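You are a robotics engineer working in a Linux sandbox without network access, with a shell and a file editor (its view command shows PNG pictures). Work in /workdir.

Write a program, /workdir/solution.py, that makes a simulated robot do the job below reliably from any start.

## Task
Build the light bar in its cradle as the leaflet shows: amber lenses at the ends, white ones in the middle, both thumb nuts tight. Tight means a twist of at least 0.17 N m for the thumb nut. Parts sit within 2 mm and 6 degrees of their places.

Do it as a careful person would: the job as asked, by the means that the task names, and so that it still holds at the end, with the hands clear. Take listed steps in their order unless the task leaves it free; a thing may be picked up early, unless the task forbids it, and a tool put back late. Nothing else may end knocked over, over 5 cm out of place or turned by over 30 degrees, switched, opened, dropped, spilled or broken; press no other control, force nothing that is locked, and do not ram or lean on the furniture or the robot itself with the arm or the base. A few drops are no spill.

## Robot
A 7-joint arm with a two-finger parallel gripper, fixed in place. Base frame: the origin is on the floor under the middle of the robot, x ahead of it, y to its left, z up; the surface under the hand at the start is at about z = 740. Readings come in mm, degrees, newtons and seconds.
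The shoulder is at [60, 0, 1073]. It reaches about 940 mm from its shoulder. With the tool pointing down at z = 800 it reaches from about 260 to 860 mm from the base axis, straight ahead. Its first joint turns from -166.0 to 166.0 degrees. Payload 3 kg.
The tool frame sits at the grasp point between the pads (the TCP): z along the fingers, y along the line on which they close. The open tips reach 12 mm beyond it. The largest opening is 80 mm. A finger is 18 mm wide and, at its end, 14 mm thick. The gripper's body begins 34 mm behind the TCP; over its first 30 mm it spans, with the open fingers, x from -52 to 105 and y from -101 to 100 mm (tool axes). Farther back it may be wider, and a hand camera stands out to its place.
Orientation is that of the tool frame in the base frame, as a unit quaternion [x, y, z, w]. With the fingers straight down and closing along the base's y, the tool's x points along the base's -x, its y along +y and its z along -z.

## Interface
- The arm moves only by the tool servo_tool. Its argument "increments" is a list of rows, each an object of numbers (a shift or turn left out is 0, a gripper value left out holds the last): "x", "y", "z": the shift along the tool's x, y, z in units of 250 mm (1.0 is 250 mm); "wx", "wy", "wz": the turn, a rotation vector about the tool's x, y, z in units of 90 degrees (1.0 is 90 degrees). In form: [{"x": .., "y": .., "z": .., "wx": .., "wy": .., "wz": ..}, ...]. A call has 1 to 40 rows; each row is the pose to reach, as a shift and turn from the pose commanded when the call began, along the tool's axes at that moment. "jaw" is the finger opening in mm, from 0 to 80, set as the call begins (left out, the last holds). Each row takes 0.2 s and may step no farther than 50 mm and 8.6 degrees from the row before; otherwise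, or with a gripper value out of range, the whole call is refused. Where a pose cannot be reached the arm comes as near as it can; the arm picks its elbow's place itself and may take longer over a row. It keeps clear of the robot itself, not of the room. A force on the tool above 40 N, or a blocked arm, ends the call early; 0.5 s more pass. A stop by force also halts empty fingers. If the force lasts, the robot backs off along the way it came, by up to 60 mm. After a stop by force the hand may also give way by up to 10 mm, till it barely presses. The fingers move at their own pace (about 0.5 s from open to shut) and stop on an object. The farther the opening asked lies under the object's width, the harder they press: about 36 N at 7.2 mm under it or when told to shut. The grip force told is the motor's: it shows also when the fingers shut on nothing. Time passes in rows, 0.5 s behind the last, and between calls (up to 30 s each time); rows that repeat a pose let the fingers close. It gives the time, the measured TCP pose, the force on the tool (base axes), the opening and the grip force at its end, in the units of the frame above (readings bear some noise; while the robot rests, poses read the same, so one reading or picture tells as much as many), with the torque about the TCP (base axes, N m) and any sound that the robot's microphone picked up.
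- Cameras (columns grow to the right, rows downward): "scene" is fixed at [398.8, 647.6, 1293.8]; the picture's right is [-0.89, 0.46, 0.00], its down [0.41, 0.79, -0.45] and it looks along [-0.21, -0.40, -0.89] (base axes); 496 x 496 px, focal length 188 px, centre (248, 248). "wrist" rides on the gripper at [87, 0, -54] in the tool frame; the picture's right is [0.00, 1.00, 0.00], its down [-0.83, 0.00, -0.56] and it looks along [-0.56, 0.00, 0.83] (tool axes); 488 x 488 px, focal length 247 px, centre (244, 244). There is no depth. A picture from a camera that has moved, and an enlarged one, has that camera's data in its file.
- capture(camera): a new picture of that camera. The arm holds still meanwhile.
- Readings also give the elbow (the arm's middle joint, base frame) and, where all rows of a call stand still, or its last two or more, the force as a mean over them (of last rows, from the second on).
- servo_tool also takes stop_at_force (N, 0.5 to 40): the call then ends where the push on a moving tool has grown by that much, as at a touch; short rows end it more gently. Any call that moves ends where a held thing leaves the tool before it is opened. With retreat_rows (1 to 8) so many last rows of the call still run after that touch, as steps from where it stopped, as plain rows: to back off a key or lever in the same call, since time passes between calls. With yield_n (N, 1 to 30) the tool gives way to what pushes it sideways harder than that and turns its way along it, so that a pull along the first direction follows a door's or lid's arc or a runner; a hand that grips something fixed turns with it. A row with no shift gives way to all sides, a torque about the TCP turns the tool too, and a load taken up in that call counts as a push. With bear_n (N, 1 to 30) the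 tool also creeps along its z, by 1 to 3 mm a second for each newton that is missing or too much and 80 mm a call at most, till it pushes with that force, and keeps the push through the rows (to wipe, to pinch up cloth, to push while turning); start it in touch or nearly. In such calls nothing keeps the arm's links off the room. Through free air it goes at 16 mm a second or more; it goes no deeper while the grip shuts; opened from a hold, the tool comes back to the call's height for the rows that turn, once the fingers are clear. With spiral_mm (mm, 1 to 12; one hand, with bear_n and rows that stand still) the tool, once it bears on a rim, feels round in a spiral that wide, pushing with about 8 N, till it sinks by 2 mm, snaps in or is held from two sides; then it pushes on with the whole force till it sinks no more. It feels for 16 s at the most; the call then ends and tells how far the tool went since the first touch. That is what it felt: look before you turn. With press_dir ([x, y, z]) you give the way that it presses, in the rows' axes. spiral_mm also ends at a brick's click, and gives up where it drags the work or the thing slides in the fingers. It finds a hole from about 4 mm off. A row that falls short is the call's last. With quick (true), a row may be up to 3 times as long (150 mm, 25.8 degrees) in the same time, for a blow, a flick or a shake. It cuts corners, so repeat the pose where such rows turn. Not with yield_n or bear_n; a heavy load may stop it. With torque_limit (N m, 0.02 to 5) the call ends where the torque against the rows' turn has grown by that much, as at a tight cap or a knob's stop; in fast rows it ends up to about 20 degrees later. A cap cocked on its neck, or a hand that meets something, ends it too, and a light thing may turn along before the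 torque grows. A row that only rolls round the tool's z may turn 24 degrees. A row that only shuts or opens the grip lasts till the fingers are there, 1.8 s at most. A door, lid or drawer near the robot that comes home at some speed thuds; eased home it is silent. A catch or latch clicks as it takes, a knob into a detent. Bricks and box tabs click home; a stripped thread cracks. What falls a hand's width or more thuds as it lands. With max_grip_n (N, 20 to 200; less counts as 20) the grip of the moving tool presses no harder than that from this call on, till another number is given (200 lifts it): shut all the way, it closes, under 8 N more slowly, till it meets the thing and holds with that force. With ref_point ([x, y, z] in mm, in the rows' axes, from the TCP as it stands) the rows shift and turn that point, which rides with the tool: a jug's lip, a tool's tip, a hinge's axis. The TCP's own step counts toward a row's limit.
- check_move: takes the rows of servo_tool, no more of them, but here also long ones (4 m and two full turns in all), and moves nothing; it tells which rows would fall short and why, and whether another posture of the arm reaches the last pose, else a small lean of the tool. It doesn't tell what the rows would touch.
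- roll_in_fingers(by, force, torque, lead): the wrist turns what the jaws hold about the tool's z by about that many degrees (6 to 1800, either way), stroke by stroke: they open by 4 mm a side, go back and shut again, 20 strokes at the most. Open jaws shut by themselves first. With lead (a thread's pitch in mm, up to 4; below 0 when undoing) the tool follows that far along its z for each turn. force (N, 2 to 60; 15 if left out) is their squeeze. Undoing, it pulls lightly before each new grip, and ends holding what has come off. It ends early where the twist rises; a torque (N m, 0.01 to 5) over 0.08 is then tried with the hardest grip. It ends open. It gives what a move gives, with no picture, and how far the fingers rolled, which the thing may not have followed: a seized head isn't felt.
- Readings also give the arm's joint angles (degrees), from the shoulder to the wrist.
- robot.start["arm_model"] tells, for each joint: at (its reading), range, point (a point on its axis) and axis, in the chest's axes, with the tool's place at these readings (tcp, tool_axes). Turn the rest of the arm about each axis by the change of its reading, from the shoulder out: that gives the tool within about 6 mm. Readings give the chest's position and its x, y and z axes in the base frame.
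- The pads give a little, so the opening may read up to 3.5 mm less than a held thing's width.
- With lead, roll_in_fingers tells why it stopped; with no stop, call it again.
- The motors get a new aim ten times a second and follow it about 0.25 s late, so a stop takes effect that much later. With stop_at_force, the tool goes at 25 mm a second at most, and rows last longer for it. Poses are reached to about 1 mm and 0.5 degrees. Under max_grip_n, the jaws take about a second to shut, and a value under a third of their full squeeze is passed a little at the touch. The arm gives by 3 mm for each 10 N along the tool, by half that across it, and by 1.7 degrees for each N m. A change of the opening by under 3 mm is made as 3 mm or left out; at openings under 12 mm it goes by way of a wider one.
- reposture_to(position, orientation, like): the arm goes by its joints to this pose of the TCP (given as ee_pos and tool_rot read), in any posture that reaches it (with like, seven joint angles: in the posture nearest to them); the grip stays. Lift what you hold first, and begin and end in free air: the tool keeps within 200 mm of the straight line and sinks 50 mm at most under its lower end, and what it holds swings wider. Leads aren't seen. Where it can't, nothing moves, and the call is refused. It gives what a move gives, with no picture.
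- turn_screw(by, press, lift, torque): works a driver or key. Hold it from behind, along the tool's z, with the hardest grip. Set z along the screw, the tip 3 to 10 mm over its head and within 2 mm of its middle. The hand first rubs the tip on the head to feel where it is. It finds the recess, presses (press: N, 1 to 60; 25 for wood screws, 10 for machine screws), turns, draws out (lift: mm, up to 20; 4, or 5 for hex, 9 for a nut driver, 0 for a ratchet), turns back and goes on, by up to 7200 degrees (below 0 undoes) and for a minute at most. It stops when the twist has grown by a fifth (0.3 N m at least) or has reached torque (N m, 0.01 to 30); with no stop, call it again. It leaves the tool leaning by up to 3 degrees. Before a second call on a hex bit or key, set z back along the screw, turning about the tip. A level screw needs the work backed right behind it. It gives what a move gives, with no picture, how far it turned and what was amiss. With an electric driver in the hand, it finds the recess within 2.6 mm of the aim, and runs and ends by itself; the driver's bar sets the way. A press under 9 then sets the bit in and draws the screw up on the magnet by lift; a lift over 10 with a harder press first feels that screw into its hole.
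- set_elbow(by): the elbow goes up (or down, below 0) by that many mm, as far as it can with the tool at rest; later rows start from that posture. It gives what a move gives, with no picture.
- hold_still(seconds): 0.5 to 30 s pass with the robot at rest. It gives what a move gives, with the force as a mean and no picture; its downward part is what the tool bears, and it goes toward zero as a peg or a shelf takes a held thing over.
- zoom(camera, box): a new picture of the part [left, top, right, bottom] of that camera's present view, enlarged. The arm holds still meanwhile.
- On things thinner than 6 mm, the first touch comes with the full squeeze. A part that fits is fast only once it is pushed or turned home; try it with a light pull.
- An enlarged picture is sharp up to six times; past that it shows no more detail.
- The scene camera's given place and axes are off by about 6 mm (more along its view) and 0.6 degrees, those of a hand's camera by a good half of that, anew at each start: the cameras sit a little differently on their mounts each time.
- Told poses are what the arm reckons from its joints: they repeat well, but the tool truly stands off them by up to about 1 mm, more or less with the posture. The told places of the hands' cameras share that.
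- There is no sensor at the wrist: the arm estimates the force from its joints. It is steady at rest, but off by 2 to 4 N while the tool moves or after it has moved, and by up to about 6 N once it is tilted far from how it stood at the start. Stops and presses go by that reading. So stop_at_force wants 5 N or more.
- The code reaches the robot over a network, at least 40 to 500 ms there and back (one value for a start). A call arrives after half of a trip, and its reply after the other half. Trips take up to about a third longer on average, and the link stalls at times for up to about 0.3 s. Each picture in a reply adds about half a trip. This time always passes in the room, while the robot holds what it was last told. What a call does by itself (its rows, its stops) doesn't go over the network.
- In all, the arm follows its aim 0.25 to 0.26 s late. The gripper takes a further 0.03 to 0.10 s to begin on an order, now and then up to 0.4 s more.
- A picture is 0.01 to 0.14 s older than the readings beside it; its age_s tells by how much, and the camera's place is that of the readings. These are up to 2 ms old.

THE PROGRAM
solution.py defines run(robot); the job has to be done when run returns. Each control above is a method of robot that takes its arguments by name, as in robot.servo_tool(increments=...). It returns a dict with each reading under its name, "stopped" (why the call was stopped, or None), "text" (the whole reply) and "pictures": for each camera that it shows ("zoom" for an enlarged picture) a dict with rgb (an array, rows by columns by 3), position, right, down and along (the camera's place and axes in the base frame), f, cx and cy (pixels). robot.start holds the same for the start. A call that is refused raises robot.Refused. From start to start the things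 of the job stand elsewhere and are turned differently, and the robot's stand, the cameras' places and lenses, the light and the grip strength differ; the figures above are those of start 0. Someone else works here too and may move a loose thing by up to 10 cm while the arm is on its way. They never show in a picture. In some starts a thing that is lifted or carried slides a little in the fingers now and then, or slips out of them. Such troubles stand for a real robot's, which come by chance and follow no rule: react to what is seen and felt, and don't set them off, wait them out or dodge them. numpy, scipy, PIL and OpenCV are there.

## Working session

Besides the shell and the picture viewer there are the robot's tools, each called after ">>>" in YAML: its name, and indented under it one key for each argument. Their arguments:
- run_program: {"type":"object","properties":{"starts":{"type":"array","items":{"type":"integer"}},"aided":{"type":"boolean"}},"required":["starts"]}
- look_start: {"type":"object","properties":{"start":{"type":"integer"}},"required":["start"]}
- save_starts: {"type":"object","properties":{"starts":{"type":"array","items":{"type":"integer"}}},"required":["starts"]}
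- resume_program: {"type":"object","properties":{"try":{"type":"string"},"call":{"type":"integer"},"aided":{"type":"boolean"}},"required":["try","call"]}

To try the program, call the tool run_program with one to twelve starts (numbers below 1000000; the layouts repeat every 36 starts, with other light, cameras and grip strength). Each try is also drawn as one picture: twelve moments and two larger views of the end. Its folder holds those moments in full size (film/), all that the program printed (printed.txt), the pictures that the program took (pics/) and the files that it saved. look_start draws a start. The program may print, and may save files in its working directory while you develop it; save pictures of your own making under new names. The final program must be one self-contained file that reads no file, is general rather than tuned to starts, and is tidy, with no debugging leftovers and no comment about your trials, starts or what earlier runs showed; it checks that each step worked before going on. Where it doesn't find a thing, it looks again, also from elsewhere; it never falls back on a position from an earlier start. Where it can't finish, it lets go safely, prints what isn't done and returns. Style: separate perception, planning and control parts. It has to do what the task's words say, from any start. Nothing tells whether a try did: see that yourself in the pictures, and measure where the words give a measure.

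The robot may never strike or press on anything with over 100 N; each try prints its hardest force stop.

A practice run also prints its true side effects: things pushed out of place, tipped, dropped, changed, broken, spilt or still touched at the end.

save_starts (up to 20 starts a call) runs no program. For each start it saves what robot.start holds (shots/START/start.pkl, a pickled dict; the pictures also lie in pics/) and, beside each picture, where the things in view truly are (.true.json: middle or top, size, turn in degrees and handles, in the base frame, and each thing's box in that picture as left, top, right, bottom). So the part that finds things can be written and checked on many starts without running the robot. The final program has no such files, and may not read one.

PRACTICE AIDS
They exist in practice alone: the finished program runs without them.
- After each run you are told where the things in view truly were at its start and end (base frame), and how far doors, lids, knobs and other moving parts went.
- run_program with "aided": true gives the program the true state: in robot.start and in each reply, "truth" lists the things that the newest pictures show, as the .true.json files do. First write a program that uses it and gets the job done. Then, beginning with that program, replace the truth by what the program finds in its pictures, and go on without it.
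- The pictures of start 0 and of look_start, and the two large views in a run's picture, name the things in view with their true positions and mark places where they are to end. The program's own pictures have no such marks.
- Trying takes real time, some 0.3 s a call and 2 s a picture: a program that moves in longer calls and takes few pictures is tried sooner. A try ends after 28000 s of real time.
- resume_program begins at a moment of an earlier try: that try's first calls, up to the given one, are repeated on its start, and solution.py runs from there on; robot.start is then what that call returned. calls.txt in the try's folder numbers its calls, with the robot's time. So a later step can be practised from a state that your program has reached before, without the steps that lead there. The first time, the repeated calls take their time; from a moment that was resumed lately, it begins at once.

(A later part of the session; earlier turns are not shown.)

View /workdir/view/a.png

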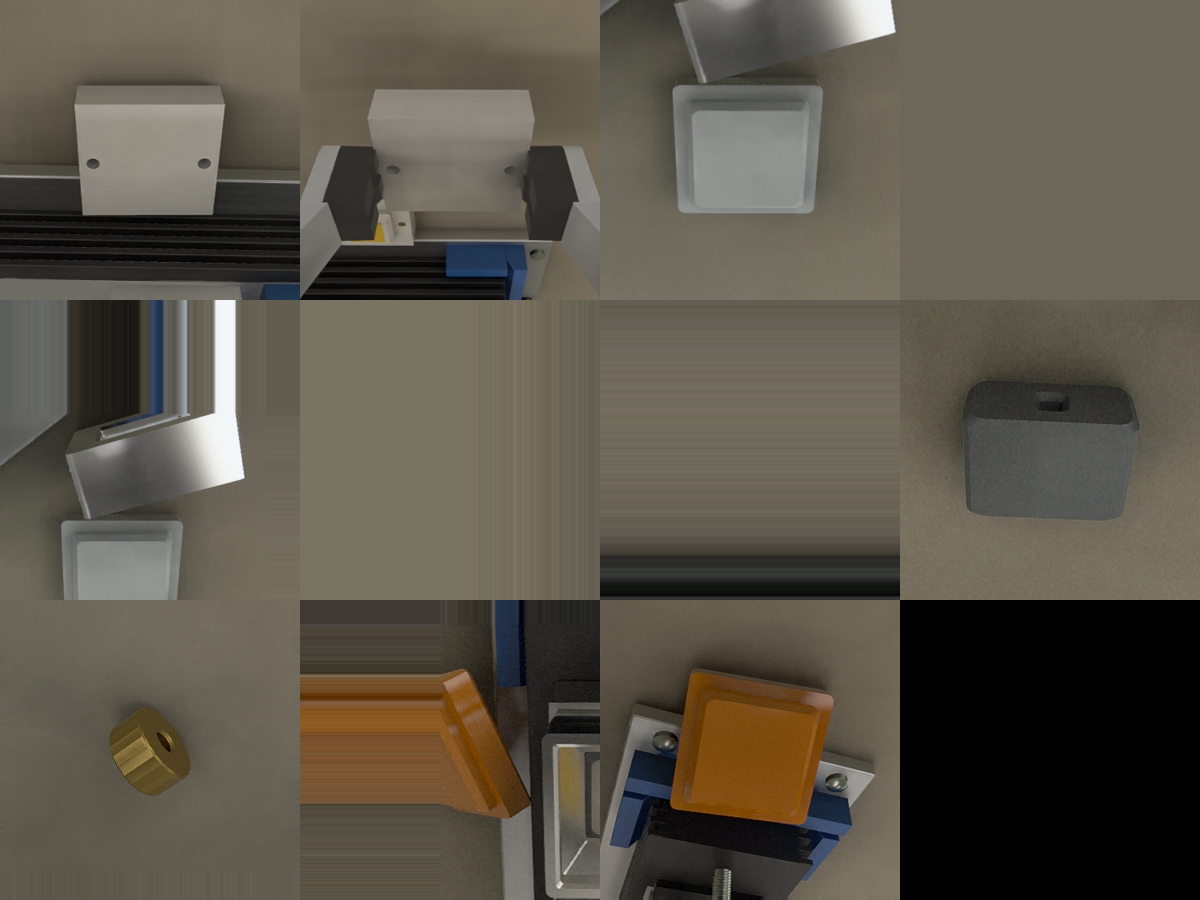

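```bash
cd /workdir && wc -l src/*.py && cat src/00_head.py src/10_shape.py src/20_parts.py
```

```text
   89 src/00_head.py
  101 src/10_shape.py
  172 src/20_parts.py
  139 src/30_match.py
  197 src/35_find.py
   78 src/36_stray.py
   44 src/38_calib.py
  147 src/40_bench.py
   88 src/50_kin.py
  296 src/55_plan.py
  115 src/70_arm.py
  401 src/80_build.py
 1867 total
"""Build the four-spot light bar in its cradle.

Units are mm, degrees and newtons. A pose is a 4 x 4 matrix. A part's frame sits in the
middle of its underside, with x along the finished bar and z up.
"""
import itertools
from contextlib import suppress
from dataclasses import dataclass, field
from functools import cache, lru_cache

import cv2
import numpy as np
from scipy import ndimage
from scipy.optimize import least_squares
from scipy.spatial import cKDTree
from scipy.spatial.transform import Rotation

TABLE_Z = 740.0


class Trouble(Exception):
    """A step did not work; it may be tried again."""


class Stuck(Exception):
    """The job cannot go on."""


# ======================================================================================
# Geometry
# ======================================================================================

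def rotation(vector):
    """Rotation matrix of a rotation vector in degrees."""
    return cv2.Rodrigues(np.radians(np.asarray(vector, float)))[0]


def pose(x=0.0, y=0.0, z=0.0, roll=0.0, pitch=0.0, yaw=0.0):
    """Pose from a shift and a rotation vector."""
    result = np.eye(4)
    result[:3, :3] = rotation([roll, pitch, yaw])
    result[:3, 3] = x, y, z
    return result


def twist(frame):
    """The six numbers from which pose() would build this frame."""
    return np.r_[frame[:3, 3], Rotation.from_matrix(frame[:3, :3]).as_rotvec(degrees=True)]


def inverse(frame):
    return np.linalg.inv(frame)


def transform(frame, points):
    return np.asarray(points, float) @ frame[:3, :3].T + frame[:3, 3]


def wrap(angle, period=360.0):
    return (angle + period / 2) % period - period / 2


def heading(frame):
    """Turn about the vertical, read from the y axis so that it suits parts and the tool."""
    return float(np.degrees(np.arctan2(-frame[0, 1], frame[1, 1])))


def lean(frame):
    """Angle between the frame's z axis and straight up."""
    return float(np.degrees(np.arccos(np.clip(frame[2, 2], -1, 1))))


def gap(first, second):
    """Level distance between two frames."""
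    return float(np.linalg.norm(first[:2, 3] - second[:2, 3]))


def angle_between(first, second):
    cosine = (np.sum(first[:3, :3] * second[:3, :3]) - 1) / 2
    return float(np.degrees(np.arccos(np.clip(cosine, -1, 1))))


def raised(frame, height):
    return pose(z=height) @ frame


def unit(vectors):
    return vectors / (np.linalg.norm(vectors, axis=-1, keepdims=True) + 1e-12)


class Shape:
    """What a camera can see of a body: short edge pieces, round sides, and opaque faces.

    Least is the share of its edges that a picture must show for the body to count as seen.
    """

    def __init__(self, piece=9.0, least=0.45):
        self.piece, self.least = piece, least
        self.edges = np.zeros((0, 2, 3))
        self.faces = np.zeros((0, 4, 3))
        self.rods = []

    def line(self, start, end, margin=1.0):
        start, end = np.array(start, float), np.array(end, float)
        length = np.linalg.norm(end - start)
        if length >= 2 * margin + 2:
            count = max(1, round((length - 2 * margin) / self.piece))
            stops = np.linspace(margin, length - margin, count + 1)
            points = start + np.outer(stops / length, end - start)
            self.edges = np.r_[self.edges, np.stack([points[:-1], points[1:]], 1)]
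        return self

    def loft(self, *rings, rounded=0.0):
        """Join level rectangles; rounded corners show no edge."""
        loops = ring_corners(rings)
        for loop, side in itertools.product(loops, range(4)):
            self.line(loop[side - 1], loop[side], 1.0 + rounded)
        if not rounded:
            for start, end in zip(loops[:-1].reshape(-1, 3), loops[1:].reshape(-1, 3)):
                if start[2] != end[2]:
                    self.line(start, end)
        return self._skin(loops)

    def hide(self, *rings):
        """Like loft, but with no edges to look for."""
        return self._skin(ring_corners(rings))

    def solid(self, *rings, rounded=0.0):
        """A loft that is closed at both ends."""
        return self.loft(*rings, rounded=rounded).panel(rings[0]).panel(rings[-1])

    def panel(self, outline):
        self.faces = np.r_[self.faces, ring_corners([outline])]
        return self

    def circle(self, radius, z, x=0.0, y=0.0, count=8):
        angles = np.arange(count) * 2 * np.pi / count
        outward = np.c_[np.cos(angles), np.sin(angles), 0 * angles]
        along = np.cross([0, 0, 1], outward) * np.sqrt(0.14 * radius)
        middles = outward * (radius - 0.02) + [x, y, z]
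        self.edges = np.r_[self.edges, np.stack([middles - along, middles + along], 1)]
        return self

    def rod(self, radius, bottom, top, x=0.0, y=0.0):
        self.rods.append((radius, bottom, top, x, y))
        angles = np.arange(12) * np.pi / 6
        loop = 0.97 * radius * np.c_[np.cos(angles), np.sin(angles), 0 * angles]
        return self._skin(np.array([loop + [x, y, bottom], loop + [x, y, top]]))

    def _skin(self, loops):
        turned = np.roll(loops, 1, axis=1)
        quads = np.stack([loops[:-1], turned[:-1], turned[1:], loops[1:]], 2)
        self.faces = np.r_[self.faces, quads.reshape(-1, 4, 3)]
        return self

    def edges_from(self, eye):
        """All edge pieces, with the outlines of the round sides as seen from this point."""
        outlines = Shape(self.piece)
        for radius, bottom, top, x, y in self.rods:
            towards = np.arctan2(eye[1] - y, eye[0] - x)
            distance = np.hypot(eye[0] - x, eye[1] - y)
            for side in (-1, 1) if distance > 2 * radius else ():
                angle = towards + side * np.arccos(radius / distance)
                foot = x + radius * np.cos(angle), y + radius * np.sin(angle)
                outlines.line((*foot, bottom), (*foot, top))
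        return np.r_[self.edges, outlines.edges]


def ring(half_x, half_y, z, x=0.0):
    """A level rectangle as (x0, x1, y0, y1, z)."""
    return x - half_x, x + half_x, -half_y, half_y, z


def ring_corners(rings):
    return np.array([[(x0, y0, z), (x1, y0, z), (x1, y1, z), (x0, y1, z)]
                     for x0, x1, y0, y1, z in rings], float)


def hidden(points, eye, faces):
    """Which of the points have one of the (flat, convex) faces between them and the eye."""
    if not len(faces):
        return np.zeros(len(points), bool)
    rays, corners = points - eye, faces - eye
    normals = unit(np.cross(corners[:, 2] - corners[:, 0], corners[:, 3] - corners[:, 1]))
    depths = np.einsum("fk,fk->f", normals, corners[:, 0])
    behind = (rays @ normals.T - depths) * np.sign(depths) > 0.05
    walls = np.cross(corners, np.roll(corners, -1, axis=1)) * np.sign(depths)[:, None, None]
    inside = (rays @ walls.reshape(-1, 3).T).reshape(len(points), len(faces), 4).min(2) > 0
    return (behind & inside).any(1)


# ======================================================================================
# The kit
# ======================================================================================

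STUD_X = 137.0
SPOTS_X = (-97.0, -45.0, 45.0, 97.0)
BRIDGE = 54.0  # width of the cover between its middle windows
CRADLE_FLOOR = 6.3
STUD_TOP = 73.0
THREAD = 6.5  # how far a thumb nut runs down from where it first rests on its stud
PITCH = 1.0
NUT_TORQUE = 0.21
ENDS = (-1, 1)


def cradle_shape():
    shape = Shape(17).solid(ring(174.6, 41.6, 0), ring(174.6, 41.6, 6))
    for end in ENDS:
        wall, lip, back, nose = end * 150.4, end * 153.9, end * 160.4, end * 120.4
        shape.solid((wall, back, -38.4, 38.4, 6), (wall, back, -38.4, 38.4, 13),
                    (lip, back, -38.4, 38.4, 18))
        for side in ENDS:
            shape.solid((nose, wall, side * 28.4, side * 38.4, 6),
                        (nose, wall, side * 28.4, side * 38.4, 13),
                        (nose, wall, side * 31.9, side * 38.4, 18))
    return shape


def sink_shape():
    shape = Shape(14).solid(ring(150, 28, 0), ring(150, 28, 23.5), rounded=1)
    shape.loft(ring(119, 22, 24), rounded=1)
    for end in ENDS:
        shape.rod(2.95, 27, 61, end * STUD_X).rod(2.95, 62, 72, end * STUD_X)
        shape.circle(2.0, STUD_TOP, end * STUD_X)
        for x, y in (0, end * 17), *((spot + end * 16, 0) for spot in SPOTS_X):
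            shape.circle(1.5, 24, x, y, count=12).hide(*((x - 1.4, x + 1.4, y - 1.4, y + 1.4, z)
                                                         for z in (24.8, 30)))
    return shape


def driver_shape():
    shape = Shape().solid(ring(18, 22, 0), ring(18, 22, 26)).loft(ring(15, 11, 26.1))
    return shape.circle(1.8, 26.1, y=17).circle(1.8, 26.1, y=-17)


def module_shape():
    shape = Shape().solid(ring(20, 20, 0), ring(20, 20, 10)).loft(ring(8, 8, 14.1))
    return shape.panel(ring(12, 12, 12.5)).circle(1.8, 10.1, x=16).circle(1.8, 10.1, x=-16)


def reflector_shape():
    profile = (21, 0), (21, 17), (18.5, 17), (17.5, 16), (17.5, 11.5), (12.3, 3), (12.3, 0.1)
    return Shape().loft(*(ring(half, half, z) for half, z in profile), rounded=2)


def lens_shape():
    shape = Shape().solid(ring(21, 21, 4.9), ring(21, 21, 12.2), ring(20.2, 20.2, 13), rounded=2)
    return shape.circle(16.4, 13, count=16).circle(14.9, 13, count=12)


def block_shape():
    shape = Shape(7, least=0.37).solid(ring(11, 24, 33), ring(10, 22, 35), rounded=3.5)
    shape.loft(ring(11, 24, 1), rounded=3.5).loft(ring(5, 5, 35), rounded=1)
    for x, y in itertools.product((-7, 7), (-20, 20)):
        shape.rod(4, 2, 31, x, y)
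    return shape.hide(ring(11, 20, 1), ring(11, 20, 33)).hide(ring(7, 24, 1), ring(7, 24, 33))


def cover_shape():
    shape = Shape(14).loft(ring(150, 28, 37)).panel(ring(150, 28, 37))
    for x in SPOTS_X:
        shape.loft(ring(18, 18, 37, x))
    for end in ENDS:
        shape.circle(3.7, 37, end * STUD_X).line((-150, end * 28, 0), (150, end * 28, 0))
    return shape.hide(ring(150, 28, 0), ring(150, 28, 37))


def nut_shape():
    shape = Shape(5).rod(11.95, 0, 11.5).circle(11.95, 0.5, count=24)
    return shape.circle(11.45, 12, count=24).circle(4.4, 12, count=12)


def leaflet_shape():
    """A board that leans back by 30 degrees; the space under it counts as solid."""
    board = (-210, 0, 3), (210, 0, 3), (210, 148.5, 260), (-210, 148.5, 260)
    shape = Shape(25).hide((-210, 210, 0, 190, 3), (-210, 210, 148.5, 155, 260))
    for side in range(4):
        shape.line(board[side - 1], board[side])
    return shape


def surroundings_shape():
    """What bounds the work place, seen from its cradle: the next rig and the side wall."""
    shape = Shape().hide((-640, -532, 118, 245, 0), (-640, -532, 118, 245, 75),
                         (-640, -545, 145, 245, 140), (-640, -545, 244, 245, 141))
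    return shape.hide((565, 566, -215, 480, 0), (565, 566, -215, 480, 200))


@dataclass(frozen=True, eq=False)
class Kind:
    """A sort of part. Patches are (colour, x, y, half x, half y) on its top, later ones on top.

    Hue is the vivid colour of most of its surface, if it has one.
    """
    name: str
    shape: Shape
    size: tuple
    symmetry: float
    grip_z: float
    patches: tuple
    hue: str = ""

    @property
    def radius(self):
        return np.hypot(*self.size[:2]) / 2

    @property
    def long(self):
        return self.size[0] > 100


CRADLE = Kind("cradle", cradle_shape(), (350, 84, 18), 180, 0, (
    ("dull", 0, 0, 110, 34), *(("blue", end * 155, 0, 4, 36) for end in ENDS),
    *(("blue", end * 136, side * 33.5, 14, 4) for end in ENDS for side in ENDS)))
LEAFLET = Kind("leaflet", leaflet_shape(), (420, 10, 260), 360, 0, ())
SURROUNDINGS = Kind("surroundings", surroundings_shape(), (1100, 0, 0), 360, 0, ())
SINK = Kind("heat sink", sink_shape(), (300, 56, 24), 180, 16, (
    ("white", 0, 0, 117, 20), *(("black", end * 136, 0, 13, 27) for end in ENDS)))
DRIVER = Kind("driver block", driver_shape(), (36, 44, 26), 180, 18, (
    ("blue", 0, 0, 17, 21), (None, 0, 0, 18, 13), ("neutral", 0, 0, 13, 9)), "blue")
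MODULE = Kind("LED module", module_shape(), (40, 40, 14), 180, 14, (
    ("dim", 0, 0, 28, 28), (None, 0, 0, 23, 23), ("white", 0, 0, 18, 18), (None, 0, 0, 10, 10),
    ("yellow", 0, 0, 6, 6)))
REFLECTOR = Kind("reflector", reflector_shape(), (42, 42, 17), 90, 14, (
    ("plain", 0, 0, 30, 30), (None, 0, 0, 24, 24), ("ridge", 0, 0, 21, 21),
    (None, 0, 0, 18, 18), ("dim", 0, 0, 6, 6)))
AMBER_LENS = Kind("amber lens", lens_shape(), (42, 42, 13), 90, 16.5, (
    ("dull", 0, 0, 29, 29), (None, 0, 0, 24, 24), ("amber", 0, 0, 20, 20)), "amber")
WHITE_LENS = Kind("white lens", lens_shape(), (42, 42, 13), 90, 16.5, (
    ("dim", 0, 0, 29, 29), (None, 0, 0, 24, 24), ("white", 0, 0, 20, 20),
    ("neutral", 0, 0, 7, 7)))
BLOCK = Kind("end block", block_shape(), (22, 48, 35), 180, 26, (
    ("plain", 0, 0, 25, 38), (None, 0, 0, 18, 31),
    ("grey", 0, 0, 10, 22), (None, 0, 0, 6, 6), ("black", 0, 0, 2.5, 2.5)))
COVER = Kind("window cover", cover_shape(), (300, 56, 37), 180, 31, (
    ("plain", 0, 0, 168, 46), (None, 0, 0, 158, 36),
    ("black", 0, 0, 149, 27), *((None, x, 0, 19, 19) for x in SPOTS_X)))
NUT = Kind("thumb nut", nut_shape(), (24, 24, 12), 15, 14, (
    ("dull", 0, 0, 20, 20), (None, 0, 0, 15, 15), ("yellow", 0, 0, 8, 8),
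    (None, 0, 0, 4, 4)), "yellow")
LOOSE_KINDS = SINK, DRIVER, MODULE, REFLECTOR, AMBER_LENS, WHITE_LENS, BLOCK, COVER, NUT

TIP_REACH = 12.3


def hand_shape(opening):
    """The fingers and the palm in the tool frame; only the pads' edges are looked for."""
    shape = Shape(5).hide(ring(20, 100, -35), ring(32, 100, -100))
    for side in ENDS:
        inner, seam, outer = (side * (opening / 2 + depth) for depth in (0, 9.4, 14.35))
        near, far = side * (opening / 2 + 1), side * (opening / 2 + 8)
        for x, z in (8.8, 9.4), (8.8, -5.6), (-8.8, -5.6):
            shape.line((x, near, z), (x, far, z))
        for y in seam, outer:
            shape.line((8.8, y, 9.4), (8.8, y, -5.6))
        shape.hide((-9.5, 9.5, inner, outer + side, 10.2), (-9.5, 9.5, inner, outer + side, -6.3))
        knuckle = side * (opening / 2 + 28)
        shape.hide((-10, 10, near, outer + 3 * side, -5), (-11, 11, far, knuckle, -22),
                   (-11, 11, far, knuckle, -45))
    return shape
```

```bash
cd /workdir && cat src/30_match.py src/35_find.py
```

```text
# ======================================================================================
# Perception
# ======================================================================================

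TOLD_MOUNT = pose(86.65, 0, -52.75, pitch=-34.23) @ pose(yaw=90)
FAIR = 0.38  # least quality of a sighting, by edges and colours together
FAINT = 0.26  # least quality of a sighting that is kept for want of a better one
STANDING = (2, 2, 1, 0.3, 0.3, 2)  # doubt in the pose of a part that was seen on the table


class Picture:
    """A picture with its camera. For the wrist camera, mount is its true pose on the tool."""

    def __init__(self, data, mount=None, opening=None, table_tint=None):
        self.rgb = np.asarray(data["rgb"], np.float32)
        self.focal = data["f"]
        self.centre = np.array([data["cx"], data["cy"]]) - 0.5
        self.camera = pose(*data["position"])
        axes = np.c_[data["right"], data["down"], data["along"]]
        self.camera[:3, :3] = Rotation.from_matrix(axes).as_matrix()
        self.screen = np.zeros((0, 4, 3))
        self.data, self.opening, self.table_tint = dict(data, rgb=self.rgb), opening, table_tint
        if mount is not None:
            self.tool = self.camera @ inverse(TOLD_MOUNT)
            self.screen = transform(self.tool, hand_shape(opening).faces)
            self.camera = self.tool @ mount

    @property
    def eye(self):
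        return self.camera[:3, 3]

    def project(self, points):
        local = (points - self.eye) @ self.camera[:3, :3]
        return self.centre + self.focal * local[..., :2] / np.maximum(local[..., 2:], 1e-3)

    def ray(self, pixel):
        return unit(self.camera[:3, :3] @ np.r_[pixel - self.centre, self.focal])

    def shows(self, points, faces=()):
        """Which points are inside the picture and hidden by neither the hand nor the faces."""
        pixels = self.project(points)
        inside = ((pixels > 2) & (pixels < np.array(self.rgb.shape[1::-1]) - 3)).all(1)
        return inside & ~hidden(points, self.eye, np.concatenate([self.screen, *faces]))

    def sample(self, pixels, image=None):
        image = self.rgb if image is None else image
        flat = pixels.reshape(-1, pixels.shape[-2], 2).astype(np.float32)
        values = cv2.remap(image, flat, None, cv2.INTER_LINEAR, borderMode=cv2.BORDER_REPLICATE)
        return values.reshape(pixels.shape[:-1] + image.shape[2:])

    @property
    def colours(self):
        return colour_maps(self)


@dataclass
class Match:
    """A fitted pose, the share of the visible edge pieces that were found, and its certainty."""
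    pose: np.ndarray
    support: float = 0.0
    pieces: int = 0
    information: np.ndarray = field(default_factory=lambda: np.zeros((6, 6)))
    seen: bool = False

    @property
    def evidence(self):
        return max(self.support - 0.25, 0) * self.pieces


def scan_edges(picture, ends, normals, reach):
    """For each piece and each offset across it: the nearest edge's offset and its clearness."""
    offsets = np.arange(-reach, reach + 1.0)
    along = ends[:, :1] + np.linspace(0, 1, 16)[:, None] * (ends[:, 1:] - ends[:, :1])
    profiles = picture.sample(along[:, :, None] + offsets[:, None] * normals[:, None, None]).mean(1)
    slope = np.linalg.norm(ndimage.gaussian_filter1d(profiles, 0.9, axis=1, order=1), axis=2)
    before, after = np.roll(slope, 1, axis=1), np.roll(slope, -1, axis=1)
    noise = np.clip(3.5 * np.percentile(slope, 25), 0.8, 2.5)
    peaks = (slope > before) & (slope >= after) & (slope > noise)
    peaks &= slope > 0.3 * ndimage.maximum_filter1d(slope, 7, axis=1)
    peaks[:, [0, -1]] = False
    places = offsets + 0.5 * (before - after) / np.minimum(before - 2 * slope + after, -1e-6)
    nearest = ndimage.distance_transform_edt(~peaks, (1e4, 1), False, True)[1]
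    clearness = peaks * slope ** 2 / (slope ** 2 + 2 * noise ** 2)
    return np.take_along_axis(places, nearest, 1), np.take_along_axis(clearness, nearest, 1)


def match_once(picture, shape, start, prior, spread, scatter, faces):
    """Slide the projected edges onto those of the picture, from many starts near this pose."""
    edges = shape.edges_from(transform(inverse(start), picture.eye))
    placed = transform(start, edges)
    seen = picture.shows(placed.reshape(-1, 3), [transform(start, shape.faces), *faces])
    ends = picture.project(placed)
    keep = seen.reshape(-1, 2).all(1) & (np.linalg.norm(ends[:, 1] - ends[:, 0], axis=1) > 0.7)
    if keep.sum() < 6:
        return Match(start)
    edges, ends = edges[keep], ends[keep]
    normals = unit(ends[:, 1] - ends[:, 0]) @ np.array([[0, 1], [-1, 0]])
    nudged = [picture.project(transform(start @ pose(*step), edges)) for step in 0.01 * np.eye(6)]
    jacobian = 100 * np.einsum("pnk,nk->np", (np.array(nudged) - ends).mean(2), normals)
    reach = int(np.clip(2.5 * scatter * np.linalg.norm(jacobian * spread, axis=1).max(), 3, 70)) + 5
    places, clearness = scan_edges(picture, ends, normals, reach)

    rows, pull, stiffness = np.arange(len(edges)), twist(inverse(start) @ prior), 1 / spread ** 2
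    steps = np.random.default_rng(0).normal(size=(250 if scatter else 1, 6)) * spread * scatter
    steps[0] = 0
    for width in 4, 3, 2, 1.5, 1, 1, 0.8, 0.8:
        shifts = steps @ jacobian.T
        columns = np.clip(np.rint(shifts).astype(int) + reach, 0, 2 * reach)
        found = places[rows, columns]
        weights = clearness[rows, columns] * np.exp(-0.5 * ((found - shifts) / width) ** 2)
        information = (weights[:, None] * jacobian.T) @ jacobian
        wanted = (weights * found) @ jacobian + stiffness * pull
        steps = np.linalg.solve(information + np.diag(stiffness), wanted[..., None])[..., 0]
    best = np.argmax(weights.sum(1) - 0.3 * ((steps - pull) ** 2) @ stiffness)
    support = weights[best].mean()
    return Match(start @ pose(*steps[best]), support, len(edges), information[best],
                 support > shape.least and len(edges) >= 10)


def match(picture, shape, guess, spread, faces=()):
    """Fit a shape to a picture. Spread is the doubt in the guess, along and about its axes."""
    result = Match(guess)
    for scatter in 1.0, 0.4, 0.0:
        result = match_once(picture, shape, result.pose, guess, np.array(spread, float),
                            scatter, faces)
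    return result


def match_widely(picture, shape, guess, spread, faces=()):
    """Like match, for a guess that may be far off. It takes clearly more evidence to leave it."""
    spread = np.array(spread, float)
    offsets = np.random.default_rng(0).normal(size=(12, 6)) * spread
    offsets[0] = 0
    far = max((match(picture, shape, guess @ pose(*offset), spread / 2, faces)
               for offset in offsets), key=lambda fit: fit.evidence)
    far, near = (match(picture, shape, start, spread / 4, faces) for start in (far.pose, guess))
    alike = (abs(twist(inverse(near.pose) @ far.pose)) < spread / 3).all()
    return far if far.evidence > (1.0 if alike else 1.25) * near.evidence else near


def tints(rgb):
    """Brightness, blueness and redness on a log scale, where light and cast are mere offsets."""
    return np.log(rgb + 4) @ np.float32([[1 / 3, -0.5, 1], [1 / 3, -0.5, -1], [1 / 3, 1, 0]])


def ramp(values, none, full):
    return np.clip((values - none) / (full - none), 0, 1)


@lru_cache(maxsize=2)
def colour_maps(picture):
    """How well each pixel suits each colour name, judged against the table around it."""
    def blur(image, sigma):
        return cv2.GaussianBlur(image, (0, 0), sigma)

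    values = tints(blur(picture.rgb, 0.8))
    reference = np.median(values, (0, 1)) if picture.table_tint is None else picture.table_tint
    light, blue, red = np.moveaxis(values - np.float32(reference), 2, 0)
    scale = picture.focal / (picture.eye[2] - TABLE_Z)
    table = ramp(np.hypot(blue, red), 0.06, 0.03) + 1e-4
    light = light - blur(table * light, 30 * scale) / blur(table, 30 * scale)
    neutral = ramp(blue, 0.04, 0.09) * ramp(blue, 0.45, 0.3) * ramp(red, 0.04, 0.01)
    amber = ramp(red + 0.29 * blue, -0.02, 0.03)
    return {"plain": ramp(np.hypot(blue, red), 0.12, 0.06), "dull": ramp(abs(blue), 0.4, 0.25),
            "dim": ramp(light, 0.28, 0.12),
            "neutral": neutral, "white": neutral * ramp(light, 0.05, 0.2),
            "grey": neutral * ramp(light, 0.3, 0.15) * ramp(light, -0.6, -0.45),
            "black": ramp(light, -0.2, -0.45), "blue": ramp(blue, 0.3, 0.5),
            "yellow": ramp(blue, -0.12, -0.3) * (1 - amber), "amber": ramp(red, 0.05, 0.12) * amber,
            "ridge": ramp(light - blur(light, 4 * scale), 0.0, 0.08)}


def patch_masks(kind, points):
    """Which of the points (in the part's frame) belong to each of its colours."""
    masks = {}
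    for colour, x, y, half_x, half_y in kind.patches:
        inside = (abs(points[..., 0] - x) <= half_x) & (abs(points[..., 1] - y) <= half_y)
        masks = {name: mask & ~inside for name, mask in masks.items()}
        if colour:
            masks[colour] = masks.get(colour, False) | inside
    return masks


def level_grid(low, high, cell, z):
    xs, ys = (np.arange(start, end + cell / 2, cell) for start, end in zip(low, high))
    return np.stack(np.broadcast_arrays(xs, ys[:, None], z), -1)


def colour_score(picture, kind, frame, faces=()):
    """How well the colours on a part's top suit it, from 0 to 1."""
    half = np.array(kind.size[:2]) / 2 + 20
    points = level_grid(-half, half, 3.0 if kind.long else 1.5, kind.size[2]).reshape(-1, 3)
    shares = []
    for colour, mask in patch_masks(kind, points).items():
        placed = transform(frame, points[mask])
        placed = placed[picture.shows(placed, faces)]
        if len(placed):
            shares.append(picture.sample(picture.project(placed), picture.colours[colour]).mean())
    return float(np.prod(shares) ** (1 / len(shares))) if shares else 0.0


def likely_poses(picture, kind, extent, faces):
    """Poses on the table where the colours suit this kind, best first."""
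    middle = picture.eye[:2]
    coarse = level_grid(middle - extent, middle + extent, 10.0, TABLE_Z + kind.size[2])
    seen = picture.shows(coarse.reshape(-1, 3), faces).reshape(coarse.shape[:2])
    if not seen.any():
        return []
    cell = 4.0 if kind.long else 2.0
    grid = level_grid(coarse[seen].min(0)[:2], coarse[seen].max(0)[:2], cell, coarse[0, 0, 2])
    columns, rows = np.moveaxis(np.rint((grid - coarse[0, 0])[..., :2] / 10).astype(int), 2, 0)
    pixels = picture.project(grid)
    layers = {patch[0]: picture.sample(pixels, picture.colours[patch[0]]) * seen[rows, columns]
              for patch in kind.patches if patch[0]}
    half = np.ceil((kind.radius + 20) / cell) * cell * np.ones(2)
    window = level_grid(-half, half, cell, 0.0)
    yaws = np.arange(0, kind.symmetry, np.degrees(3 * cell / kind.radius) * 0.7)
    scores = np.ones((len(yaws), *grid.shape[:2]), np.float32)
    for score, yaw in zip(scores, yaws):
        for colour, mask in patch_masks(kind, window @ rotation([0, 0, yaw])).items():
            score *= cv2.filter2D(layers[colour], -1, np.float32(mask / mask.sum()),
                                  borderType=cv2.BORDER_CONSTANT)
    best = cv2.GaussianBlur(scores.max(0), (0, 0), 1.0)
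    peaks = np.argwhere((best == ndimage.maximum_filter(best, 13)) & (best > 0.5 ** len(layers)))
    peaks = sorted(map(tuple, peaks), key=lambda peak: -best[peak])[:10]
    return [pose(*grid[peak][:2], TABLE_Z, yaw=yaws[scores[(..., *peak)].argmax()]) for peak in peaks]


@dataclass(eq=False)
class Part:
    """A thing as it was last seen; quality is how sure that sighting was."""
    kind: Kind
    pose: np.ndarray
    quality: float = 0.0

    @property
    def astray(self):
        """Whether it lies on something else than the table."""
        return lean(self.pose) > 4 or self.pose[2, 3] > TABLE_Z + 4.5

    def levelled(self):
        flat = pose(*self.pose[:2, 3], TABLE_Z, yaw=heading(self.pose))
        return Part(self.kind, flat, self.quality)


def corners(part, margin=0.0):
    """The corners of the box around a part."""
    half_x, half_y, _ = np.array(part.kind.size) / 2 + margin
    rings = ring(half_x, half_y, 0), ring(half_x, half_y, part.kind.size[2])
    return transform(part.pose, ring_corners(rings).reshape(-1, 3))


def faces_of(parts):
    return [transform(part.pose, part.kind.shape.faces) for part in parts]


def overlap(first, second):
    """Whether either part's middle lies on the other's footprint."""
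    return any((abs((inverse(one.pose) @ other.pose)[:2, 3])
                < np.array(one.kind.size[:2]) / 2 + 8).all()
               for one, other in ((first, second), (second, first)))


def fit_standing(picture, kind, guess, spread, faces=()):
    """Fit a part near a guess, also trying the poses in which it would look much the same."""
    fit = match(picture, kind.shape, guess, spread, faces)
    if fit.support < 0.3:
        return fit
    others = [guess @ pose(yaw=90)] if kind is MODULE else []
    others += [fit.pose @ pose(x) for x in range(-60, 61, 12) if kind.long and x]
    return max([fit, *(match(picture, kind.shape, other, spread, faces) for other in others)],
               key=lambda found: found.support * found.pieces / (found.pieces + 10))


@cache
def surface_points(kind):
    """Points all over a kind's faces."""
    spacing = 12.0 if kind.size[0] > 400 else 5.0
    clouds = []
    for a, b, c, d in kind.shape.faces:
        u, v = (np.linspace(0, 1, int(np.linalg.norm(side) / spacing) + 2)[:, None]
                for side in (b - a, d - a))
        near, far = a + u * (b - a), d + u * (c - d)
        clouds.append((near + v[:, None] * (far - near)).reshape(-1, 3))
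    points = np.concatenate(clouds)
    return points[np.unique(np.rint(points / 2.5), axis=0, return_index=True)[1]]


def right_colour(picture, kind, frame, faces=()):
    """Whether what shows of a part has the hue of its kind, and no other."""
    points = transform(frame, surface_points(kind))
    points = points[picture.shows(points, [transform(frame, kind.shape.faces), *faces])]
    if len(points) < 10:
        return False
    shares = {hue: picture.sample(picture.project(points), picture.colours[hue]).mean()
              for hue in ("amber", "yellow", "blue")} | {"": 0.3}
    return max(shares, key=shares.get) == kind.hue


def sighting(picture, kind, fit, faces=()):
    """A fitted part with its quality. Flawless colours make up for faint edges."""
    colours = colour_score(picture, kind, fit.pose, faces)
    return Part(kind, fit.pose, colours * (fit.support + 0.2 * ramp(colours, 0.92, 0.97)))


def find(picture, kind, faces=(), extent=400.0):
    """All things in a picture that may be of this kind and stand on the table."""
    spread = (8, 6, 1.5, 0.3, 0.3, 2) if kind.long else (3, 3, 1, 0.3, 0.3, 6)
    fits = [fit_standing(picture, kind, guess, spread, faces)
            for guess in likely_poses(picture, kind, extent, faces)]
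    return [sighting(picture, kind, fit, faces)
            for fit in fits if fit.pieces >= (50 if kind.long else 15)]


def find_leaflet(pictures, cradle):
    """The pose behind the cradle at which the leaflet's outline is brighter inside than outside."""
    edges = LEAFLET.shape.edges
    rim, facing = edges.mean(1), rotation([60, 0, 0])[:, 2]
    inward = np.cross(facing, unit(edges[:, 1] - edges[:, 0]))
    best = cradle @ pose(y=230)
    for cell, count in (7.0, 21), (2.0, 6), (0.7, 4):
        shifts = level_grid(np.full(2, -cell * count), np.full(2, cell * count), cell, 0.0)
        shifts, options = shifts.reshape(-1, 1, 3), []
        for yaw in np.arange(-count, count + 1) * cell / 7:
            frame, scores = best @ pose(yaw=yaw), 0.0
            for picture in pictures:
                inner, outer = (picture.project(transform(frame, rim + depth * inward + shifts))
                                for depth in (2 + cell / 2, -2 - cell / 2))
                contrast = np.log((picture.sample(inner) + 4) / (picture.sample(outer) + 4))
                in_view = (abs(inner - picture.centre) < picture.centre).all(2)
                scores += (in_view * (ramp(contrast.min(2), 0.05, 0.25) - 0.35)).sum(1)
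            options.append((scores.max(), frame @ pose(*shifts[scores.argmax(), 0])))
        score, best = max(options, key=lambda option: option[0])
    note('leaflet', twist(inverse(cradle) @ best), score)  #DEV
    return Part(LEAFLET, best, score)
```

```bash
cd /workdir && cat src/36_stray.py src/38_calib.py src/40_bench.py
```

```text
def edge_maps(picture, shrink, known):
    """For twelve directions: where the shrunk picture has such an edge, and no known part has."""
    small = cv2.resize(picture.rgb, None, fx=1 / shrink, fy=1 / shrink, interpolation=cv2.INTER_AREA)
    across, down = (cv2.Sobel(np.log(small + 12), -1, *order) / 8 for order in ((1, 0), (0, 1)))
    strength = np.linalg.norm(np.hypot(across, down), axis=2) + 1e-6
    maps = np.float32([np.linalg.norm(down * np.cos(angle) - across * np.sin(angle), axis=2)
                       for angle in np.arange(12) * np.pi / 12])
    maps = (maps / strength) ** 16 * ramp(strength, 0.02, 0.06)
    for part in known:
        edges = transform(part.pose, part.kind.shape.edges)
        ends = picture.project(edges[picture.shows(edges.mean(1), faces_of(known))]) / shrink
        for line, direction in zip(np.rint(ends).astype(int).tolist(), directions(ends)):
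            cv2.line(maps[direction], *line, 0, 3)
    maps = ndimage.gaussian_filter(ndimage.maximum_filter(maps, (1, 2, 2)), (0, 1, 1))
    return maps - 0.7 * ndimage.gaussian_filter(maps, (0, 8, 8))


def directions(ends):
    across, down = (ends[:, 1] - ends[:, 0]).T
    return np.rint(np.arctan2(down, across) * 12 / np.pi).astype(int) % 12


def stray_poses(picture, kind, middle, known):
    """Poses about a place, however tilted or raised, whose edges lie on those of the picture."""
    cell, ray = (3.0 if kind.long else 1.2), middle - picture.eye
    shrink = cell * picture.focal / np.linalg.norm(ray)
    maps = edge_maps(picture, shrink, known)
    pad = int(2.5 * (kind.radius + 20) / cell)
    shifted = np.lib.stride_tricks.sliding_window_view(
        np.pad(maps, ((0, 0), (pad, pad), (pad, pad))), maps.shape[1:], (1, 2))
    tilts, options = range(-45, 46, 15), []
    for z, yaw, roll, pitch in itertools.product(
            (15, 42, 68), np.arange(0, kind.symmetry, 4 if kind.long else 10), tilts,
            (-12, 0, 12) if kind.long else tilts):
        centre = picture.eye + ray * (TABLE_Z + z - picture.eye[2]) / ray[2]
        frame = pose(*centre, yaw=yaw) @ pose(roll=roll, pitch=pitch) @ pose(z=-kind.size[2] / 2)
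        eye = transform(inverse(frame), picture.eye)
        edges = kind.shape.edges[~hidden(kind.shape.edges.mean(1), eye, kind.shape.faces)]
        ends = (picture.project(transform(frame, edges)) - picture.project(centre)) / shrink
        columns, rows = np.clip(np.rint(ends.mean(1)).astype(int) + pad, 0, 2 * pad).T
        scores = shifted[directions(ends), rows, columns].sum(0) / (len(edges) + 15)
        row, column = np.unravel_index(scores.argmax(), scores.shape)
        towards = picture.ray((np.array([column, row]) + 0.5) * shrink - 0.5)
        swing = pose(*picture.eye, *np.degrees(np.cross(unit(ray), towards))) @ pose(*-picture.eye)
        options.append((scores.max(), swing @ frame))
    return [frame for _, frame in sorted(options, key=lambda option: -option[0])[:40]]


def has_room(part, others):
    """Whether a part is above the table, with its middle in none of the others."""
    def middle(thing):
        return thing.pose @ pose(z=thing.kind.size[2] / 2)

    return corners(part)[:, 2].min() > TABLE_Z - 7 and not any(
        (abs((inverse(middle(other)) @ middle(part))[:3, 3]) < np.array(other.kind.size) / 2 - 2).all()
        for other in others if other.kind is not CRADLE)


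def find_stray(pictures, kind, middle, known):
    """A part that fell near a place and lies on other things, from two pictures; None if unseen."""
    options = []
    for first, second in itertools.permutations(pictures):
        spread = (8, 5, 10, 8, 5, 2) if kind.long else (3, 3, 10, 8, 8, 6)
        fits = [match(first, kind.shape, guess, spread)
                for guess in stray_poses(first, kind, middle, known)]
        for fit in sorted(fits, key=lambda fit: -fit.evidence)[:6]:
            ray = unit(fit.pose[:3, 3] - first.eye)
            other = max((match(second, kind.shape, pose(*ray * depth) @ fit.pose, (2, 2, 2, 4, 4, 2))
                         for depth in range(-18, 19, 6)), key=lambda found: found.evidence)
            both = [match(view, kind.shape, other.pose, (1, 1, 1.5, 2, 2, 1)) for view in pictures]
            if has_room(Part(kind, other.pose), known) and all(
                    found.seen and right_colour(view, kind, found.pose)
                    for view, found in zip(pictures, both)):
                options.append((sum(found.evidence for found in both), other.pose))
                note('stray', twist(other.pose), [round(found.support, 2) for found in both])  #DEV
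    return Part(kind, max(options, key=lambda option: option[0])[1], 1.0) if options else None


def match_fingers(picture):
    """Where the pads seem to be; any offset from the tool is the camera's own."""
    pads = Shape()
    pads.edges = hand_shape(picture.opening).edges
    picture.screen = pads.faces
    return match(picture, pads, picture.tool, (3.5, 3.5, 4, 0.3, 0.3, 0.3))


def whitener(fit, slack):
    """The matrix that turns an error in a fitted pose into standard deviations."""
    covariance = np.linalg.inv(fit.information + 1e-6 * np.eye(6)) + np.diag(np.square(slack))
    return np.linalg.inv(np.linalg.cholesky(covariance))


def calibrate(finger_views, cradle_views):
    """The wrist camera's true mount and the cradle's pose, from (picture, match) pairs."""
    first = cradle_views[0][1].pose
    level = pose(*first[:2, 3], TABLE_Z, yaw=heading(first))
    slacks = [np.repeat([0.08, 0.1], 3)] * len(finger_views)
    slacks += [np.repeat([0.3, 0.05], 3)] * len(cradle_views)
    views = [(picture.tool, inverse(picture.camera) @ fit.pose, whitener(fit, slack))
             for (picture, fit), slack in zip(finger_views + cradle_views, slacks)]

    def errors(values):
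        mount, cradle = TOLD_MOUNT @ pose(*values[:6]), level @ pose(*values[6:])
        rows = [values / (4, 4, 4, 0.4, 0.4, 0.4, 50, 50, 1.0, 0.1, 0.1, 10)]
        for index, (tool, seen, weight) in enumerate(views):
            body = tool if index < len(finger_views) else cradle
            rows.append(weight @ twist(inverse(tool @ mount @ seen) @ body))
        return np.concatenate(rows)

    best = least_squares(errors, least_squares(errors, np.zeros(12)).x, loss="soft_l1", f_scale=2).x
    calibrate.errors = errors(best)  #DEV
    return TOLD_MOUNT @ pose(*best[:6]), level @ pose(*best[6:])


def table_tint(pictures, cradle):
    """The table's colour, from a band around the cradle."""
    points = level_grid((-205, -65), (205, 65), 5.0, 0.0).reshape(-1, 3)
    band = transform(cradle, points[(abs(points[:, :2]) > (183, 48)).any(1)])
    samples = [view.sample(view.project(band))[view.shows(band)] for view in pictures]
    return np.median(tints(np.concatenate(samples)), 0)


class Eye:
    """Takes pictures with the wrist camera, from wherever the arm stands."""

    def __init__(self, robot, arm):
        self.robot, self.arm = robot, arm
        self.mount, self.table_tint = TOLD_MOUNT, None
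        self.lens = robot.start["pictures"]["wrist"]

    def wide(self):
        return self.picture(self.robot.capture(camera="wrist")["pictures"]["wrist"])

    def close(self, points):
        """An enlarged picture of the square that holds these points."""
        local = transform(inverse(self.arm.tool @ self.mount), points)
        full = len(self.lens["rgb"])
        pixels = np.clip(full / 2 + self.lens["f"] * local[:, :2] / np.maximum(local[:, 2:], 1),
                         0, full)
        side = int(max(np.ptp(pixels, axis=0).max(), full / 4))
        corner = np.clip((pixels.min(0) + pixels.max(0) - side) / 2, 0, full - side).astype(int)
        return self._zoom(np.r_[corner, corner + side].tolist())

    def around(self, frame, reach):
        """An enlarged picture of the table under a frame."""
        angles = np.arange(8) * np.pi / 4
        rim = frame[:2, 3] + reach * np.c_[np.cos(angles), np.sin(angles)]
        return self.close(np.c_[rim, np.full(8, TABLE_Z + 25)])

    def halves(self):
        """Two enlarged pictures of the view above the fingers."""
        full = len(self.lens["rgb"])
        side = int(0.62 * full)
        return [self._zoom([left, 10, left + side, 10 + side]) for left in (0, full - side)]

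    def _zoom(self, box):
        return self.picture(self.robot.zoom(camera="wrist", box=box)["pictures"]["zoom"])

    def picture(self, data):
        return Picture(data, self.mount, self.arm.opening, self.table_tint)


class Bench:
    """What is known to stand on the table. The bar's frame is that of the seated heat sink."""

    def __init__(self, cradle, steps):
        self.cradle = Part(CRADLE, cradle)
        self.bar = cradle @ pose(z=CRADLE_FLOOR)
        self.scenery, self.loose, self.refuted = [Part(SURROUNDINGS, cradle)], [], []
        self.steps, self.done = steps, []

    def wanted(self, kind):
        return sum(step.kind is kind and step not in self.done for step in self.steps)

    def stock(self, kind):
        """The surest sightings of a kind, as many as are still wanted."""
        parts = [part for part in self.loose if part.kind is kind]
        return sorted(parts, key=lambda part: -part.quality)[:self.wanted(kind)]

    def seated(self, step):
        return Part(step.kind, self.bar @ pose(step.x, 0, step.z))

    @property
    def built(self):
        return [self.cradle, *map(self.seated, self.done)]

    def everything(self, but=None):
        return [part for part in self.scenery + self.built + self.loose if part is not but]

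    def spot(self, wides, halves):
        """Add the wanted parts that the pictures show: long ones from afar, small ones enlarged."""
        faces = faces_of(self.scenery + self.built)
        for picture, kind in itertools.product(wides + halves, LOOSE_KINDS):
            if self.wanted(kind) and kind.long == (picture in wides):
                for part in find(picture, kind, faces):
                    against = self.built + (self.refuted if part.quality < FAIR else [])
                    if part.quality > FAINT and not any(overlap(part, other) for other in against):
                        self.enter(part)
        self.loose = [part for part in self.loose
                      if part.quality > FAIR or part in self.stock(part.kind)]
        note('bench', [(p.kind.name, *p.pose[:2, 3].round().tolist(), round(float(p.quality), 2)) for p in self.loose])  #DEV

    def enter(self, part):
        rivals = [other for other in self.loose if overlap(part, other)]
        if all(other.quality < part.quality for other in rivals):
            self.loose = [other for other in self.loose if other not in rivals] + [part]

    def forget_missing(self, picture):
        """Strike off the loose parts that should be in plain view and are not."""
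        for part in list(self.loose):
            if picture.shows(corners(part)[4:], faces_of(self.everything(part))).all():
                fit = match(picture, part.kind.shape, part.pose, STANDING)
                if not fit.seen and sighting(picture, part.kind, fit).quality < FAINT:
                    self.loose.remove(part)

    def confirm(self, picture, part):
        """Sharpen a loose part's pose from close by, or strike it off if it is not there."""
        faces = faces_of(self.everything(part))
        fit = fit_standing(picture, part.kind, part.pose, STANDING, faces)
        if fit.support < 0.65:
            wide = match_widely(picture, part.kind.shape, fit.pose, (8, 8, 4, 6, 6, 12), faces)
            moved = Part(part.kind, wide.pose)
            guess = moved.pose if moved.astray else moved.levelled().pose
            other = fit_standing(picture, part.kind, guess, STANDING, faces)
            fit = other if other.evidence > 1.2 * fit.evidence else fit
        note('look', twist(inverse(part.pose) @ fit.pose), round(fit.support, 2), fit.pieces)  #DEV
        if fit.seen and right_colour(picture, part.kind, fit.pose, faces):
            part.pose, part.quality = fit.pose, max(part.quality, fit.support)
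            return True
        self.loose.remove(part)
        self.refuted.append(part)
        return False

    def measure_bar(self, picture, others=()):
        """Follow the heat sink, which has a little play in the cradle."""
        faces = faces_of([part for part in [*self.built, *others] if part.kind is not SINK])
        fit = match(picture, SINK.shape, self.bar, (0.5, 0.5, 0.2, 0.05, 0.05, 0.15), faces)
        if fit.support > 0.6:
            x, y, *_, yaw = twist(inverse(self.bar) @ fit.pose) * fit.pieces / (fit.pieces + 20)
            self.bar = self.bar @ pose(x, y, yaw=yaw)
        note('bar', twist(inverse(self.cradle.pose) @ fit.pose), round(fit.support, 2), fit.pieces)  #DEV

    def measure_seat(self, picture, step, held):
        """Where to aim: between the part's place on the bar and the part that it rests on."""
        if self.done:
            self.measure_bar(picture, [held])
        seat = self.seated(step).pose
        if step.base:
            base = self.seated(step.base)
            others = [self.seated(other) for other in self.done if other is not step.base]
            fit = match(picture, base.kind.shape, base.pose, (0.7, 0.7, 0.3, 0.1, 0.1, 0.7),
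                        faces_of([held, *others]))
            note('base', twist(inverse(base.pose) @ fit.pose), round(fit.support, 2), fit.pieces)  #DEV
            if fit.support > 0.6:
                x, y, *_, yaw = twist(inverse(base.pose) @ fit.pose) / 2
                seat = seat @ pose(x, y, yaw=yaw)
        return seat

    def measure_placed(self, picture, step):
        """How a placed part sits against its place on the bar; None if it is not seen there."""
        seat = self.seated(step).pose
        others = [self.cradle, *(self.seated(other) for other in self.done if other is not step)]
        fit = match_widely(picture, step.kind.shape, seat, (2, 2, 4, 2, 2, 3), faces_of(others))
        note('placed', twist(inverse(seat) @ fit.pose), round(fit.support, 2), fit.pieces)  #DEV
        if fit.seen and right_colour(picture, step.kind, fit.pose, faces_of(others)):
            return inverse(seat) @ fit.pose
        return None
```

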